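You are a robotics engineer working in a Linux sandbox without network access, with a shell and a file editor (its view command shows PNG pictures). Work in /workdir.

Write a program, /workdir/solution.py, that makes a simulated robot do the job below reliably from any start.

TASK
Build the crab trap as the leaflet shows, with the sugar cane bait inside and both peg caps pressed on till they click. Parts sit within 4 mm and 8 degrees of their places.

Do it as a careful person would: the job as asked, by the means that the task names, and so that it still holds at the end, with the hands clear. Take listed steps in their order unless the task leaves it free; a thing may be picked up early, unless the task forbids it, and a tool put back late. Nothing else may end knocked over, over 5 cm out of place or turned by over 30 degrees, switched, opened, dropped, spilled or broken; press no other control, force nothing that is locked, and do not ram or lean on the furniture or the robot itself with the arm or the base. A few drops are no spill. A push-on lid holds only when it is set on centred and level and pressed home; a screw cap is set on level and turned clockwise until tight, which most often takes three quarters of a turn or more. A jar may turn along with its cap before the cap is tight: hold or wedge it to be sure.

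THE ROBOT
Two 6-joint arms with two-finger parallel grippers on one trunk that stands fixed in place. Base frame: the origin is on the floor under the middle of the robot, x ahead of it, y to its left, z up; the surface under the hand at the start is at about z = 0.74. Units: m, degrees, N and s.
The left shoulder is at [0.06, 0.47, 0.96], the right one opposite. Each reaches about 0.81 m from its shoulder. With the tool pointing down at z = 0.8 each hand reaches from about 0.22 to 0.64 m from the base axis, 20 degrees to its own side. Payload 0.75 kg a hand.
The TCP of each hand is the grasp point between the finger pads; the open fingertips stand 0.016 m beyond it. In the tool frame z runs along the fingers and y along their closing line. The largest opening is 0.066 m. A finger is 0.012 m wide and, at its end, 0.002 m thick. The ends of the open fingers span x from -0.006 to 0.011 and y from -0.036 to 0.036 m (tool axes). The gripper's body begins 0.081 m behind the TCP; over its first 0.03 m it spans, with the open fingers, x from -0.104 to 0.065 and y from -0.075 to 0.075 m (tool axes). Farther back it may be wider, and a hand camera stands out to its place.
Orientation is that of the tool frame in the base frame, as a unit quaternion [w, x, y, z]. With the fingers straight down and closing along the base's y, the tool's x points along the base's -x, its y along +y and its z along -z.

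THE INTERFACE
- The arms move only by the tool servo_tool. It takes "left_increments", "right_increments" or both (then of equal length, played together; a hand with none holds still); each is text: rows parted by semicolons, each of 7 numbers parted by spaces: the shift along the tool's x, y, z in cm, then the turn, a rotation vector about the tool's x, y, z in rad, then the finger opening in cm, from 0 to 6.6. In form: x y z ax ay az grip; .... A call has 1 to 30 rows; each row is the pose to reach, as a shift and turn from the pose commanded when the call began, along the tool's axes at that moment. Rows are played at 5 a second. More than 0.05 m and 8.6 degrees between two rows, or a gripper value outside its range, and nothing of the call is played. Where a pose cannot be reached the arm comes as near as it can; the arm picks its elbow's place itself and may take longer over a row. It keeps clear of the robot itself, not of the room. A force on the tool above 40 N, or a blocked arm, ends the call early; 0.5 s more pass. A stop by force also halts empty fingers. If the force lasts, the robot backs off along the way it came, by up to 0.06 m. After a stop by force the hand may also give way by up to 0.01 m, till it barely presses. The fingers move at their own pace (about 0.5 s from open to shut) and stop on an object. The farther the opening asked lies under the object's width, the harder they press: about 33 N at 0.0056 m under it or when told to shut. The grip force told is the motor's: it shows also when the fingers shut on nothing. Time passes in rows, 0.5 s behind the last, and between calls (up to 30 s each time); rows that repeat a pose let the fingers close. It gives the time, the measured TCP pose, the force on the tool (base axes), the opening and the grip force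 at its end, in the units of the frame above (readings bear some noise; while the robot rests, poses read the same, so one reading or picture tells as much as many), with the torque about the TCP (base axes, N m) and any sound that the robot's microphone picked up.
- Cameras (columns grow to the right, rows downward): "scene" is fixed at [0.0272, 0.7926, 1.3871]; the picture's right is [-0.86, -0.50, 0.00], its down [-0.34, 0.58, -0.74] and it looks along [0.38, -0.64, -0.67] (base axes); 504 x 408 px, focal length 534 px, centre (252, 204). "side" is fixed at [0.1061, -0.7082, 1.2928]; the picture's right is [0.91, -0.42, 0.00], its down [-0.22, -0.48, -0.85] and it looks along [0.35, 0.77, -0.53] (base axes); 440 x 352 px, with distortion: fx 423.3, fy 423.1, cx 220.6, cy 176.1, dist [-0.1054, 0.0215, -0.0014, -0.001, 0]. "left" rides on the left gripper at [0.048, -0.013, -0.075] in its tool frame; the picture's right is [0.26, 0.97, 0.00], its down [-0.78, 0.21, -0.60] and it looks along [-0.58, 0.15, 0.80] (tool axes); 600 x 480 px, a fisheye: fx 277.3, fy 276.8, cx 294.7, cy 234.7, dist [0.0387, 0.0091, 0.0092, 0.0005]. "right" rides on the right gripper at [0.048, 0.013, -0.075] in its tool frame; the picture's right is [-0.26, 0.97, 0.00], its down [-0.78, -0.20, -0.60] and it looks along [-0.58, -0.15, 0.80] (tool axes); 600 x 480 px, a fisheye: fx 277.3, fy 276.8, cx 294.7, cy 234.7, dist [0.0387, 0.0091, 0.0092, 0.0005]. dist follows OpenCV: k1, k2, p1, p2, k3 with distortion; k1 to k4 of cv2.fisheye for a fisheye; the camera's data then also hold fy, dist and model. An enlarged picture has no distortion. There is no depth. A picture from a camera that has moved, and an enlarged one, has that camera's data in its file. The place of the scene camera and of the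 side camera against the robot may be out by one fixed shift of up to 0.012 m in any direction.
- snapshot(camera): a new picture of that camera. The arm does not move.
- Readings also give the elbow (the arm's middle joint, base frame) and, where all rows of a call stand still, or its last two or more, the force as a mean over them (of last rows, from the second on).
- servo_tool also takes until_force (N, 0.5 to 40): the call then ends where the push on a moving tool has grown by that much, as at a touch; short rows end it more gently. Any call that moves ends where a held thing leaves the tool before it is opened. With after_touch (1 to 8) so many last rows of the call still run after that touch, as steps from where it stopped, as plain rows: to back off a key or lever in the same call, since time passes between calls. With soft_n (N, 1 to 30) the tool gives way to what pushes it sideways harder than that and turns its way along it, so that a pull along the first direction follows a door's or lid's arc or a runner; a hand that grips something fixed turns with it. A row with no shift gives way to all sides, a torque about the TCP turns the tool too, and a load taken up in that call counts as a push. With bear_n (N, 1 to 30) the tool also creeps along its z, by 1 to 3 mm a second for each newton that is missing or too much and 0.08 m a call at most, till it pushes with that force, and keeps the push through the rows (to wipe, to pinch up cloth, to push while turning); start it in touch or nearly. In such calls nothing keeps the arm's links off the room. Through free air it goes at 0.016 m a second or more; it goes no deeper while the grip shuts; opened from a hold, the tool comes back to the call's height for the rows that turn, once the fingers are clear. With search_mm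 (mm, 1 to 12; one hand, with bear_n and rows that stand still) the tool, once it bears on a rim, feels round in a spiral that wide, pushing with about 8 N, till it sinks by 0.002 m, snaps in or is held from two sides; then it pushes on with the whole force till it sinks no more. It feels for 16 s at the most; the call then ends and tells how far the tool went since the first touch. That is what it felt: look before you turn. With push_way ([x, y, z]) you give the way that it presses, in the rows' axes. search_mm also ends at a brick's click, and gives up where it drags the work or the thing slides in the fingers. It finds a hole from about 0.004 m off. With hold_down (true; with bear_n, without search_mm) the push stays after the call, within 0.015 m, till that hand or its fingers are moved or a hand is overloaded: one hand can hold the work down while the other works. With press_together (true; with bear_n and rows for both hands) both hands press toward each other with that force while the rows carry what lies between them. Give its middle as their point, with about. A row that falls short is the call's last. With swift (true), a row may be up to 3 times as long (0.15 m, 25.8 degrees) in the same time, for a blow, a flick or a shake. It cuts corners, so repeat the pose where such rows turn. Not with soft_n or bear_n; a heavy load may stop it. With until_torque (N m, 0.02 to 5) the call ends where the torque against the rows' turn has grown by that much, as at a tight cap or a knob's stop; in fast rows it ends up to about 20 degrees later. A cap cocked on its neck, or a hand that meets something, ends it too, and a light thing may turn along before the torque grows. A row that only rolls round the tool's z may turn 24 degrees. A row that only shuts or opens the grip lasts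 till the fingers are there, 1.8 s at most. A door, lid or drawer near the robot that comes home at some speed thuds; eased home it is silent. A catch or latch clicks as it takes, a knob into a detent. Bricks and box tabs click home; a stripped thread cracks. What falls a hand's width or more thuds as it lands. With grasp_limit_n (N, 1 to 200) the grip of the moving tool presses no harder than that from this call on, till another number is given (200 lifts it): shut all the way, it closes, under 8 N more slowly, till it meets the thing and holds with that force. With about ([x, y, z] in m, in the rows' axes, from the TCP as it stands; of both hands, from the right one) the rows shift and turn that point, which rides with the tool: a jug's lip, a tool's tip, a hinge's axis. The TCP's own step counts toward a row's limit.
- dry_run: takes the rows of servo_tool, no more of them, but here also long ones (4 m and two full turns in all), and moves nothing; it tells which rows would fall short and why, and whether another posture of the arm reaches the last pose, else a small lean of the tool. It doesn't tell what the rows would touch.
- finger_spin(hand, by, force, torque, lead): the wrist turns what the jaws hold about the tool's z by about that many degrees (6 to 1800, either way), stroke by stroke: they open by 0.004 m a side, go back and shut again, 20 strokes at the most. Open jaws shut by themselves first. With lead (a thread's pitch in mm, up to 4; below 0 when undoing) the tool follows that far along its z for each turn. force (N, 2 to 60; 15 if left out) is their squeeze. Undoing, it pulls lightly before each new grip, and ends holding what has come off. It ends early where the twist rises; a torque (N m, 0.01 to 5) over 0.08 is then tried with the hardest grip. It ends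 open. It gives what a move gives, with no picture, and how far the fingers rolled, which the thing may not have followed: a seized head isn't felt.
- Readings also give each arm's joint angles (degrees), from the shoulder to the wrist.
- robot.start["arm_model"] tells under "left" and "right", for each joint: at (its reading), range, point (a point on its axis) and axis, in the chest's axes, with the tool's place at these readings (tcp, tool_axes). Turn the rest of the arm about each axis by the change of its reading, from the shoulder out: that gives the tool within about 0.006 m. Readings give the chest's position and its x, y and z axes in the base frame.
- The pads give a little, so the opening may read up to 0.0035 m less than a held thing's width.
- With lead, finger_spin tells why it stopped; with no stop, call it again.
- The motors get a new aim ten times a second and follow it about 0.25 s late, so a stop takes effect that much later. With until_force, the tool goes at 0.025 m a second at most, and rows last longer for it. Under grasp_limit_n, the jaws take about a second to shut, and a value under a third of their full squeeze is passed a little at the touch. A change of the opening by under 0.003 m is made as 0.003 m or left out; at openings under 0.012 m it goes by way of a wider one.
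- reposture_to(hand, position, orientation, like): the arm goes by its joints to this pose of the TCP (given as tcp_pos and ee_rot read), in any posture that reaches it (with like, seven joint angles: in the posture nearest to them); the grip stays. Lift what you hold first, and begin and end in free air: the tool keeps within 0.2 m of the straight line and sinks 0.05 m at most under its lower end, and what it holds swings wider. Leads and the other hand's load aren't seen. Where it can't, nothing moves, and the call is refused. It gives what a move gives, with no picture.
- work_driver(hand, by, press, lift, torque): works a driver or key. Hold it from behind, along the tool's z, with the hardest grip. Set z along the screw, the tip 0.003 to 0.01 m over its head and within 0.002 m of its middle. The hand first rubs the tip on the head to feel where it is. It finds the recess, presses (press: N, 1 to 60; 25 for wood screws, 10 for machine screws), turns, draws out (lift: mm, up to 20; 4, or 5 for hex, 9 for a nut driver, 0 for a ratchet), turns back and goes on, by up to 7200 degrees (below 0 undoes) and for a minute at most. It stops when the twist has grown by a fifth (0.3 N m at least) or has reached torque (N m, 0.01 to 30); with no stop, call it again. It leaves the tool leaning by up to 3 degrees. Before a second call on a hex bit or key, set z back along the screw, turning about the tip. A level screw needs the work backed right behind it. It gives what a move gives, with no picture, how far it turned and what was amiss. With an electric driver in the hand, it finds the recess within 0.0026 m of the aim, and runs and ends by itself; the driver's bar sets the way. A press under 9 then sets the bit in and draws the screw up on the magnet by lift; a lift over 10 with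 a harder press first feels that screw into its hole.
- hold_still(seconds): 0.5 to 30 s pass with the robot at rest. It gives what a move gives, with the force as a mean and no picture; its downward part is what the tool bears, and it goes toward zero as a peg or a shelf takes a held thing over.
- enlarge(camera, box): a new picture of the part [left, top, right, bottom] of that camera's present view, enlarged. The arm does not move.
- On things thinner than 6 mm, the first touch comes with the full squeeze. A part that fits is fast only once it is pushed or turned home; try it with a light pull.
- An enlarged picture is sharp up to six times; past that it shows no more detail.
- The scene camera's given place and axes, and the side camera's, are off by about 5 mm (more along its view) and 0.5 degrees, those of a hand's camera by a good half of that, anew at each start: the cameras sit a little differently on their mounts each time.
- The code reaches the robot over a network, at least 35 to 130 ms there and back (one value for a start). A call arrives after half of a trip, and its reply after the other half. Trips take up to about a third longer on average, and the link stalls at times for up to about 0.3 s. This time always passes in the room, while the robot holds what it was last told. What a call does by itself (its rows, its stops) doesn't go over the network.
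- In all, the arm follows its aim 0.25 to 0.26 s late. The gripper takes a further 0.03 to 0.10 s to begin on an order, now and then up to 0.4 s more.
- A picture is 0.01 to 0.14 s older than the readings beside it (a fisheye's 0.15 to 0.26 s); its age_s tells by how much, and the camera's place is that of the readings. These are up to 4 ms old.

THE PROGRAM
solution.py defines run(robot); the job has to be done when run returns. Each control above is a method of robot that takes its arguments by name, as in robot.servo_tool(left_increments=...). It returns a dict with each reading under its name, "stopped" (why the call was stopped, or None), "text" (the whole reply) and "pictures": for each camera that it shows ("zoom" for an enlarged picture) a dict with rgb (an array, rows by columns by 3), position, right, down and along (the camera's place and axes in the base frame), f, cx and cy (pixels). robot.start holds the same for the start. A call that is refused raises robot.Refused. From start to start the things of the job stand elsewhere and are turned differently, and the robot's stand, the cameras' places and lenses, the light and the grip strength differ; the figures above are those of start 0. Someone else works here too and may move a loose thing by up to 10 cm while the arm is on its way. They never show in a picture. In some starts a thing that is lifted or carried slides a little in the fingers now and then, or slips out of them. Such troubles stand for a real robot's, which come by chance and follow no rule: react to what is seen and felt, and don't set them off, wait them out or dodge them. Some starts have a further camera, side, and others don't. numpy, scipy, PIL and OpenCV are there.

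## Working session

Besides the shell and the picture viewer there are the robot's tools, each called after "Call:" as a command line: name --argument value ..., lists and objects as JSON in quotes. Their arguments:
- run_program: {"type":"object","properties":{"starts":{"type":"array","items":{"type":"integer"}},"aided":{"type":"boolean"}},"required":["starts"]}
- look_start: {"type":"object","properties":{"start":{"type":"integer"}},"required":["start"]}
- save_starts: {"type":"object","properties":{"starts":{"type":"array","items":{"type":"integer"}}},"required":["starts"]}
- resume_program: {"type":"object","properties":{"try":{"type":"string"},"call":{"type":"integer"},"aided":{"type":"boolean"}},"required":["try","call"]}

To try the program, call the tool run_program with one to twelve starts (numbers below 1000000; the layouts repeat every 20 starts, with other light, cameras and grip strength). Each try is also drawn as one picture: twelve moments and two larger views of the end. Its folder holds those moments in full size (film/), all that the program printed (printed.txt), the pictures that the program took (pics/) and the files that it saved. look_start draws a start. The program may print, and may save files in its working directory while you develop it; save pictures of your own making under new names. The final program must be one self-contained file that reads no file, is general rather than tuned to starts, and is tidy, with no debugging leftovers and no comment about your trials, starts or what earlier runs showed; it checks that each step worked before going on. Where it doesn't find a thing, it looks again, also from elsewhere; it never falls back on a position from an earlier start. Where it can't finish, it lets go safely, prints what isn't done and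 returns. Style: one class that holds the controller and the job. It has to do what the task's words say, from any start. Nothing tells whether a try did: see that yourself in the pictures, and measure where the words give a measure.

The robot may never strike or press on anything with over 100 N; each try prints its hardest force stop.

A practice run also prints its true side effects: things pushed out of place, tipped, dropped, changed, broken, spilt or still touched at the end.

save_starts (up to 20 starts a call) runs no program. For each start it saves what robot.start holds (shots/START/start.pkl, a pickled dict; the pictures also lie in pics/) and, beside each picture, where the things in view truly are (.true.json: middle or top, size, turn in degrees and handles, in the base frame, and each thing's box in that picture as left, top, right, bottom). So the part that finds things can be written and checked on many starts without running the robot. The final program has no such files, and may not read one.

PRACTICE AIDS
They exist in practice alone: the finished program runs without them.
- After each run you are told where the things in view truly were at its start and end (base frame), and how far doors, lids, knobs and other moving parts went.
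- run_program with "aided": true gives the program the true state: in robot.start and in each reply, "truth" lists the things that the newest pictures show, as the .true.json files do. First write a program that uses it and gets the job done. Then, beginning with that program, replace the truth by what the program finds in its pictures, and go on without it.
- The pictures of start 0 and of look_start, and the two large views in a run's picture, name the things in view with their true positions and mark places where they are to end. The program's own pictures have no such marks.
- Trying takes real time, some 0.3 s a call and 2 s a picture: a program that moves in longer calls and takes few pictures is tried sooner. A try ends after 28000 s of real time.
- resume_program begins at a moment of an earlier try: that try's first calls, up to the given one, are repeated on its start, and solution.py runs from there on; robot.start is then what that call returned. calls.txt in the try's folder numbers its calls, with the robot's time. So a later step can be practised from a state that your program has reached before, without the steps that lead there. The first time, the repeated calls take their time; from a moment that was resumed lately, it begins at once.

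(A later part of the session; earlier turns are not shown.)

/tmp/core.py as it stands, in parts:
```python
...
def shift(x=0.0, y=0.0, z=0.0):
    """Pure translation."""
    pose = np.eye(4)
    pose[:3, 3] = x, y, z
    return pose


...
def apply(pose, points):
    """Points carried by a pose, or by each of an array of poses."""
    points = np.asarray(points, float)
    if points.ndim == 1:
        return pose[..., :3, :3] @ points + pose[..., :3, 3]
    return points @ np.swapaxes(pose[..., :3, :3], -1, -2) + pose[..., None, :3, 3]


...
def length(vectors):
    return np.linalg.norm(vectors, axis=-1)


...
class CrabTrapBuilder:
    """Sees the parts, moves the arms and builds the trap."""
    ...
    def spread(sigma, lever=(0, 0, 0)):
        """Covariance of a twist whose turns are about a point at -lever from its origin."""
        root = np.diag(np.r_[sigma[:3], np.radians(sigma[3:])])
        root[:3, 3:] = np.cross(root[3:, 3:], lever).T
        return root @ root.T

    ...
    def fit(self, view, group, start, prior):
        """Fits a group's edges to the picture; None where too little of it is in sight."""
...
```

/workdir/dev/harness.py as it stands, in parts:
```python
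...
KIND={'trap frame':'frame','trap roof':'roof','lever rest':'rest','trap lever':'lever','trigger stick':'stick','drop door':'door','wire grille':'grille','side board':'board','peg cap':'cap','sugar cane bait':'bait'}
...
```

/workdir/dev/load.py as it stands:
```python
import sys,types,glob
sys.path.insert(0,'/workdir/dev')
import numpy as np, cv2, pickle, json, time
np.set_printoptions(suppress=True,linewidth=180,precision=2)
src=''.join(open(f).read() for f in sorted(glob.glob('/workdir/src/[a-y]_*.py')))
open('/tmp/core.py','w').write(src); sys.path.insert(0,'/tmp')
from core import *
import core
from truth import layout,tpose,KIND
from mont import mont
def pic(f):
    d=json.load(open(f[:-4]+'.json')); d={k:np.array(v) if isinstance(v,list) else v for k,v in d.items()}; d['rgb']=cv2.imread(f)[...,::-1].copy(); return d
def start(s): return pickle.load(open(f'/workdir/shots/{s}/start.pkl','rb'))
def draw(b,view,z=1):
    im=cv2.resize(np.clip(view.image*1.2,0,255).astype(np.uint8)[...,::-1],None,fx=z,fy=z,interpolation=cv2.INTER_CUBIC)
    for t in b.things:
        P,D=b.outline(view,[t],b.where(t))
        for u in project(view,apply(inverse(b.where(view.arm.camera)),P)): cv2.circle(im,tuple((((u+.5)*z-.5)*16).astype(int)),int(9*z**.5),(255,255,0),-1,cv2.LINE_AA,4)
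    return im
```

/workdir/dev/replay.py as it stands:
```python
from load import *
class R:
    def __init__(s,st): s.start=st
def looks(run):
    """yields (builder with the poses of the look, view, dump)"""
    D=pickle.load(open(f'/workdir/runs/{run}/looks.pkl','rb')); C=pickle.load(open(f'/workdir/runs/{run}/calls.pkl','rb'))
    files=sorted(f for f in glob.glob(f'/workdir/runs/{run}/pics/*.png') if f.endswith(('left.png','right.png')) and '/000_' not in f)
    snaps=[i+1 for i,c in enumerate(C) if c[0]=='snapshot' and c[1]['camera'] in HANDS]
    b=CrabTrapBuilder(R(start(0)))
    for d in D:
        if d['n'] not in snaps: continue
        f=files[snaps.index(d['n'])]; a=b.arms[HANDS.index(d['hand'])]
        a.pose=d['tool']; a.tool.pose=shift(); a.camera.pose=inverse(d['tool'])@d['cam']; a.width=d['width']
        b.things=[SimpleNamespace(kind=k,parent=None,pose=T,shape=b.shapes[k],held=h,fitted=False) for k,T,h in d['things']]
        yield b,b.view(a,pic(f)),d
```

View /workdir/pics/m.png

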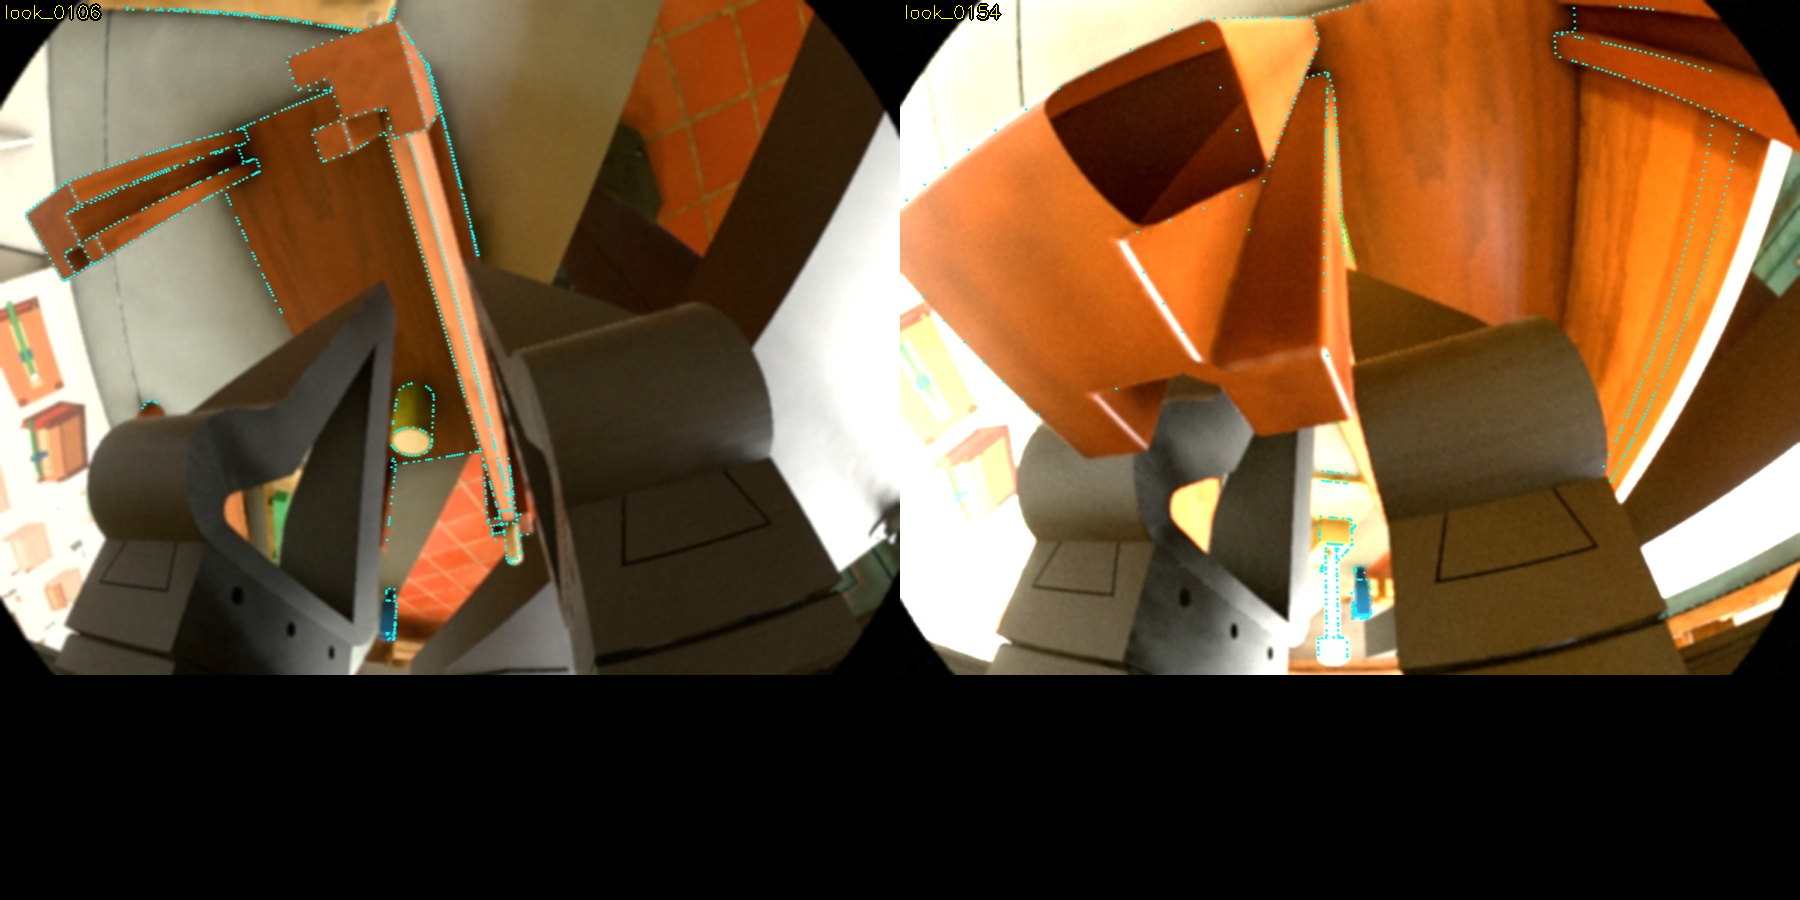

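```bash
cd /workdir && cat > dev/t_bevel.py <<'E'
from replay import *
import collections
res=collections.defaultdict(list); RS=[(r,i) for i in (1,0) for r in (0,1,2,3)]
orig=core.rounded; mode=[1]
def outline(b,view,group,pose):
    P,D=CrabTrapBuilder.outline(b,view,group,pose)
    return P,D
def rnd(edges,bevel,eye):
    P=orig(edges,bevel,eye)
    if not mode[0]:
        points, along, first, second = np.split(edges, 4, axis=1); sight=eye-points
        both = ((sight * first).sum(1) > 0) & ((sight * second).sum(1) > 0)
        P[both]=eye+(0,0,500)
    return P
core.rounded=rnd
for run in sys.argv[1:]:
  for b,v,d in looks(run):
    eye=d['cam'][:3,3]
    for t in b.things:
        if t.kind!='board' or length(apply(t.pose,t.shape.middle)-eye)>200: continue
        L=[u for u in d['truth'] if KIND.get(u['name'])==t.kind]
        if not L: continue
        c=apply(t.pose,t.shape.middle); u=min(L,key=lambda u:length(np.array(u['centre'])*1000-c)); tc=np.array(u['centre'])*1000
        if length(tc-c)>6 or u['tilt']>1 and not t.held: continue
        row=[]; keep=t.shape.bevel; P0=shift(0,0,(tc-c)[2])@t.pose
        for r,mode[0] in RS:
            t.shape.bevel=r; b.search=lambda v,t,p,c:p
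            P=P0
            for it in range(2):
                f=b.fit(v,[t],P,b.spread((1.5,1.5,3,.3,.5,.3)))
                if f is None or f.count<30: break
                P=f.pose
            if f is None or f.count<30: break
            row.append((f.edges*100,(tc-apply(P,t.shape.middle))[2]))
        t.shape.bevel=keep
        if len(row)==len(RS) and max(row)[0]>55: res['held' if t.held else 'racked' if c[2]<789 else 'seated'].append(row)
for k,v in res.items(): v=np.array(v); print(k,len(v)); print(' edges',v[...,0].mean(0).round(1),'\n bias',v[...,1].mean(0).round(1),'\n sd',v[...,1].std(0).round(1))
E
cd dev; time python3 t_bevel.py 014_start4 014_start13 016_start0 017_start25 017_start27
```

```text
Traceback (most recent call last):
  File "/workdir/dev/t_bevel.py", line 30, in <module>
    f=b.fit(v,[t],P,b.spread((1.5,1.5,3,.3,.5,.3)))
  File "/tmp/core.py", line 774, in fit
    points, directions = self.outline(view, group, pose)
                         ~~~~~~~~~~~~^^^^^^^^^^^^^^^^^^^
  File "/tmp/core.py", line 700, in outline
    moved = {group[0]: pose, **{part: pose @ part.pose for part in group[1:]}}
            ^^^^^^^^^^^^^^^^^^^^^^^^^^^^^^^^^^^^^^^^^^^^^^^^^^^^^^^^^^^^^^^^^^
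TypeError: unhashable type: 'types.SimpleNamespace'

real	0m0.486s
user	0m0.610s
sys	0m0.062s
```

```bash
cd /workdir/dev && sed -i 's/b.things=\[SimpleNamespace(/b.things=[Node(/' replay.py && time python3 t_bevel.py 014_start4 014_start13 016_start0 017_start25 017_start27
```

```text
racked 23
 edges [65.  67.3 71.5 72.6 77.  77.7 77.7 77.5] 
 bias [ 2.4  1.9  2.3 -0.5  0.6  0.  -0.4 -0.9] 
 sd [3.6 4.2 6.3 5.2 0.6 0.5 0.7 0.8]
held 48
 edges [72.5 73.6 73.9 72.5 79.5 79.9 79.9 79.4] 
 bias [ 4.2  1.4 -0.4 -3.1  1.   0.2 -0.6 -1.4] 
 sd [3.2 3.6 4.7 4.6 1.5 1.7 1.8 1.8]
seated 11
 edges [76.4 76.1 76.7 77.5 80.1 79.5 79.2 79.4] 
 bias [ 4.7  2.9  0.9 -0.9 -0.   0.  -0.6 -1.2] 
 sd [7.7 7.2 5.3 4.7 0.5 0.8 0.7 1. ]
real	0m19.610s
user	0m18.251s
sys	0m1.114s
```

```bash
cd /workdir/dev && sed -i "s/RS=\[(r,i) for i in (1,0) for r in (0,1,2,3)\]/RS=[(r,i) for i in (1,0) for r in (0,.6,1.2)]/; s/if t.kind!='board' or length/if t.kind in ROUND+('board',) or t.kind=='frame' and d['n']%3 or length/; s/res\['held' if t.held else 'racked' if c\[2\]<789 else 'seated'\]/res[t.kind,t.held]/" t_bevel.py && sed -i "s/for k,v in res.items(): .*/for k,v in sorted(res.items()): v=np.array(v); print(k,len(v),'e',v[...,0].mean(0).round(0),'b',v[...,1].mean(0).round(1),'sd',v[...,1].std(0).round(1))/" t_bevel.py && time python3 t_bevel.py 014_start4 014_start13 016_start0 017_start25 017_start27
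```

```text
('door', False) 15 e [74. 75. 74. 79. 79. 79.] b [ 0.8  0.1 -0.4  0.6  0.1 -0.3] sd [0.8 0.6 0.6 0.3 0.3 0.5]
('door', True) 10 e [69. 67. 69. 79. 77. 77.] b [-0.4 -0.5 -0.8 -0.4 -0.4 -0.5] sd [0.5 0.4 0.4 0.6 0.4 0.6]
('frame', False) 22 e [73. 72. 71. 74. 74. 74.] b [ 0.  -0.2 -0.5 -0.  -0.3 -0.6] sd [0.3 0.3 0.3 0.2 0.2 0.2]
('grille', False) 25 e [71. 71. 71. 76. 77. 76.] b [ 1.1  0.3 -0.6  0.9  0.1 -1. ] sd [1.6 1.1 1.3 1.3 0.9 1.3]
('grille', True) 12 e [67. 67. 67. 74. 75. 75.] b [ 0.7 -0.1 -0.9  0.6 -0.3 -1.1] sd [1.6 1.1 0.9 0.6 0.3 0.6]
('lever', False) 11 e [78. 77. 76. 79. 79. 79.] b [ 1.5  0.3 -0.7  1.6  0.4 -0.9] sd [1.2 0.6 1.1 1.4 0.8 0.8]
('lever', True) 4 e [77. 77. 75. 80. 80. 78.] b [-0.2 -0.9 -1.5 -0.1 -0.8 -1.4] sd [0.2 0.2 0.1 0.1 0.1 0.1]
('rest', False) 20 e [75. 75. 73. 77. 77. 76.] b [-0.9 -1.3 -1.8 -0.9 -1.6 -2.4] sd [0.6 0.6 0.8 0.7 0.6 0.6]
('rest', True) 4 e [76. 76. 73. 78. 77. 75.] b [-0.2 -0.8 -1.5 -0.3 -0.8 -1.3] sd [0.4 0.4 0.4 0.4 0.4 0.4]
('roof', False) 36 e [76. 76. 76. 77. 77. 77.] b [-0.5 -0.9 -1.3 -0.6 -1.  -1.4] sd [0.3 0.3 0.4 0.4 0.4 0.3]
('roof', True) 8 e [77. 77. 77. 78. 78. 78.] b [-1.3 -1.7 -2.1 -1.3 -1.7 -2.1] sd [0.5 0.5 0.5 0.5 0.5 0.5]
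real	0m39.785s
user	0m36.655s
sys	0m1.158s
```

```bash
cd /workdir && ls -la . src dev runs | head -100 && wc -l src/*.py dev/*.py
```

```text
.:
total 116
drwxr-xr-x  9 agent agent  4096 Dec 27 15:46 .
drwxr-xr-x 22 root  root   4096 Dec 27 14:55 ..
drwxr-xr-x  2 agent agent  4096 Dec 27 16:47 __pycache__
drwxr-xr-x  2 agent agent  4096 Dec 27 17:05 dev
drwxr-xr-x  2 agent agent  4096 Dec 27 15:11 pics
drwxr-xr-x 40 agent agent  4096 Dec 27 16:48 runs
drwxr-xr-x 22 agent agent  4096 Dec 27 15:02 shots
-rw-r--r--  1 agent agent 79371 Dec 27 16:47 solution.py
drwxr-xr-x  2 agent agent  4096 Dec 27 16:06 src
drwxr-xr-x  3 agent agent  4096 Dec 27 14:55 start0

dev:
total 54732
drwxr-xr-x 2 agent agent     4096 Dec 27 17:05 .
drwxr-xr-x 9 agent agent     4096 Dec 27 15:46 ..
-rw-r--r-- 1 agent agent     1423 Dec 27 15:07 basic.py
-rw-r--r-- 1 agent agent     2655 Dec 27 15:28 basic2.py
-rw-r--r-- 1 agent agent      539 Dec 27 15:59 c0.py
-rw-r--r-- 1 agent agent     4068 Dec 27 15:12 cad.py
-rw-r--r-- 1 agent agent      331 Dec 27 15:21 data6.py
-rw-r--r-- 1 agent agent     3914 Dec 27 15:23 finger.pkl
-rw-r--r-- 1 agent agent     1971 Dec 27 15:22 finger0.py
-rw-r--r-- 1 agent agent     3840 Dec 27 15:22 finger1.py
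-rw-r--r-- 1 agent agent   533669 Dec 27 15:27 fit6.pkl
-rw-r--r-- 1 agent agent     1028 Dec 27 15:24 fit6.py
-rw-r--r-- 1 agent agent     1036 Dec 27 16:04 fr2.py
-rw-r--r-- 1 agent agent     1198 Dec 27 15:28 fric.py
-rw-r--r-- 1 agent agent     5456 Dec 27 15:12 geo.py
-rw-r--r-- 1 agent agent     5449 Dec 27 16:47 harness.py
-rw-r--r-- 1 agent agent     1138 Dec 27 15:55 jl.py
-rw-r--r-- 1 agent agent     1519 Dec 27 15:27 kin.py
-rw-r--r-- 1 agent agent      774 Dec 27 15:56 kp.py
-rw-r--r-- 1 agent agent     1035 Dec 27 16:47 load.py
-rw-r--r-- 1 agent agent     1951 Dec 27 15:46 m1.py
-rw-r--r-- 1 agent agent     2037 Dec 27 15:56 m2.py
-rw-r--r-- 1 agent agent     1355 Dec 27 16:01 m3.py
-rw-r--r-- 1 agent agent     1636 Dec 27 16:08 m4.py
-rw-r--r-- 1 agent agent     1086 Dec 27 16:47 m5.py
-rwxr-xr-x 1 agent agent      188 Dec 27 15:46 mk.sh
-rw-r--r-- 1 agent agent      894 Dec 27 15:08 mont.py
-rwxr-xr-x 1 agent agent      189 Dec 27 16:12 p.sh
-rw-r--r-- 1 agent agent     4192 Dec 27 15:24 parts.py
-rw-r--r-- 1 agent agent     4249 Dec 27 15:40 reach.py
-rw-r--r-- 1 agent agent      912 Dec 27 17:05 replay.py
-rw-r--r-- 1 agent agent      555 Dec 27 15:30 showlog.py
-rw-r--r-- 1 agent agent     1920 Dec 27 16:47 smoke.py
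-rw-r--r-- 1 agent agent     1884 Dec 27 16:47 sum.py
-rw-r--r-- 1 agent agent     1770 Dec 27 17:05 t_bevel.py
-rw-r--r-- 1 agent agent     1149 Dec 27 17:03 t_hit.py
-rw-r--r-- 1 agent agent     1114 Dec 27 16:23 t_plan.py
-rw-r--r-- 1 agent agent     1224 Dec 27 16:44 t_stiff.py
-rw-r--r-- 1 agent agent     1215 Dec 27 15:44 t_track.py
-rw-r--r-- 1 agent agent 55323023 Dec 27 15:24 tmp.pkl
-rw-r--r-- 1 agent agent      956 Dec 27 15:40 truth.py
-rw-r--r-- 1 agent agent     7672 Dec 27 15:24 world.py

runs:
total 160
drwxr-xr-x 40 agent agent 4096 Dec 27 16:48 .
drwxr-xr-x  9 agent agent 4096 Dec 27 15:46 ..
drwxr-xr-x  4 agent agent 4096 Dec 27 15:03 002_start0
drwxr-xr-x  4 agent agent 4096 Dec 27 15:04 003_start0
drwxr-xr-x  4 agent agent 4096 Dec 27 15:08 004_start0
drwxr-xr-x  4 agent agent 4096 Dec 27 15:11 005_start0
drwxr-xr-x  4 agent agent 4096 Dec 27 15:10 005_start1
drwxr-xr-x  4 agent agent 4096 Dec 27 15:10 005_start13
drwxr-xr-x  4 agent agent 4096 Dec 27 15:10 005_start3
drwxr-xr-x  4 agent agent 4096 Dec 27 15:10 005_start4
drwxr-xr-x  4 agent agent 4096 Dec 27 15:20 006_start0
drwxr-xr-x  4 agent agent 4096 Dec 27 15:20 006_start13
drwxr-xr-x  4 agent agent 4096 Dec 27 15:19 006_start4
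drwxr-xr-x  4 agent agent 4096 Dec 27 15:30 007_start0
drwxr-xr-x  4 agent agent 4096 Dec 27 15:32 008_start0
drwxr-xr-x  4 agent agent 4096 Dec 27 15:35 009_start10
drwxr-xr-x  4 agent agent 4096 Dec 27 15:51 010_start0
drwxr-xr-x  4 agent agent 4096 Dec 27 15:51 010_start10
drwxr-xr-x  4 agent agent 4096 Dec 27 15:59 011_start0
drwxr-xr-x  4 agent agent 4096 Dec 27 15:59 011_start10
drwxr-xr-x  4 agent agent 4096 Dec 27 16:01 012_start0
drwxr-xr-x  4 agent agent 4096 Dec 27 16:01 012_start10
drwxr-xr-x  4 agent agent 4096 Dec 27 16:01 012_start21
drwxr-xr-x  4 agent agent 4096 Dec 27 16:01 012_start33
drwxr-xr-x  4 agent agent 4096 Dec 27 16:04 013_start0
drwxr-xr-x  4 agent agent 4096 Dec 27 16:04 013_start21
drwxr-xr-x  4 agent agent 4096 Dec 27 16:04 013_start33
drwxr-xr-x  4 agent agent 4096 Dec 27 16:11 014_start0
drwxr-xr-x  4 agent agent 4096 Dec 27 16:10 014_start13
drwxr-xr-x  4 agent agent 4096 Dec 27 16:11 014_start4
drwxr-xr-x  4 agent agent 4096 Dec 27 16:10 014_start7
drwxr-xr-x  4 agent agent 4096 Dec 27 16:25 015_start0
drwxr-xr-x  4 agent agent 4096 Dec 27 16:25 015_start4
drwxr-xr-x  4 agent agent 4096 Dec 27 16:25 015_start5
drwxr-xr-x  4 agent agent 4096 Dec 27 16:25 015_start7
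drwxr-xr-x  4 agent agent 4096 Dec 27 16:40 016_start0
drwxr-xr-x  4 agent agent 4096 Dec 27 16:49 017_start24
drwxr-xr-x  4 agent agent 4096 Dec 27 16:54 017_start25
drwxr-xr-x  4 agent agent 4096 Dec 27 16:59 017_start27
drwxr-xr-x  4 agent agent 4096 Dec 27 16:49 017_start31
   299 src/a_head.py
   220 src/b_geom.py
   331 src/c_vision.py
   173 src/e_motion.py
   114 src/f_plan.py
   150 src/g_frame.py
   175 src/h_hand.py
     3 src/y_run.py
    21 dev/basic.py
    46 dev/basic2.py
     8 dev/c0.py
    69 dev/cad.py
     8 dev/data6.py
    28 dev/finger0.py
    64 dev/finger1.py
    22 dev/fit6.py
    17 dev/fr2.py
    17 dev/fric.py
   101 dev/geo.py
    78 dev/harness.py
    19 dev/jl.py
    22 dev/kin.py
    16 dev/kp.py
    19 dev/load.py
    22 dev/m1.py
    28 dev/m2.py
    20 dev/m3.py
    26 dev/m4.py
    20 dev/m5.py
    15 dev/mont.py
    52 dev/parts.py
    61 dev/reach.py
    15 dev/replay.py
     8 dev/showlog.py
    30 dev/smoke.py
    32 dev/sum.py
    37 dev/t_bevel.py
    15 dev/t_hit.py
    24 dev/t_plan.py
    19 dev/t_stiff.py
    20 dev/t_track.py
    15 dev/truth.py
   110 dev/world.py
  2589 total
```

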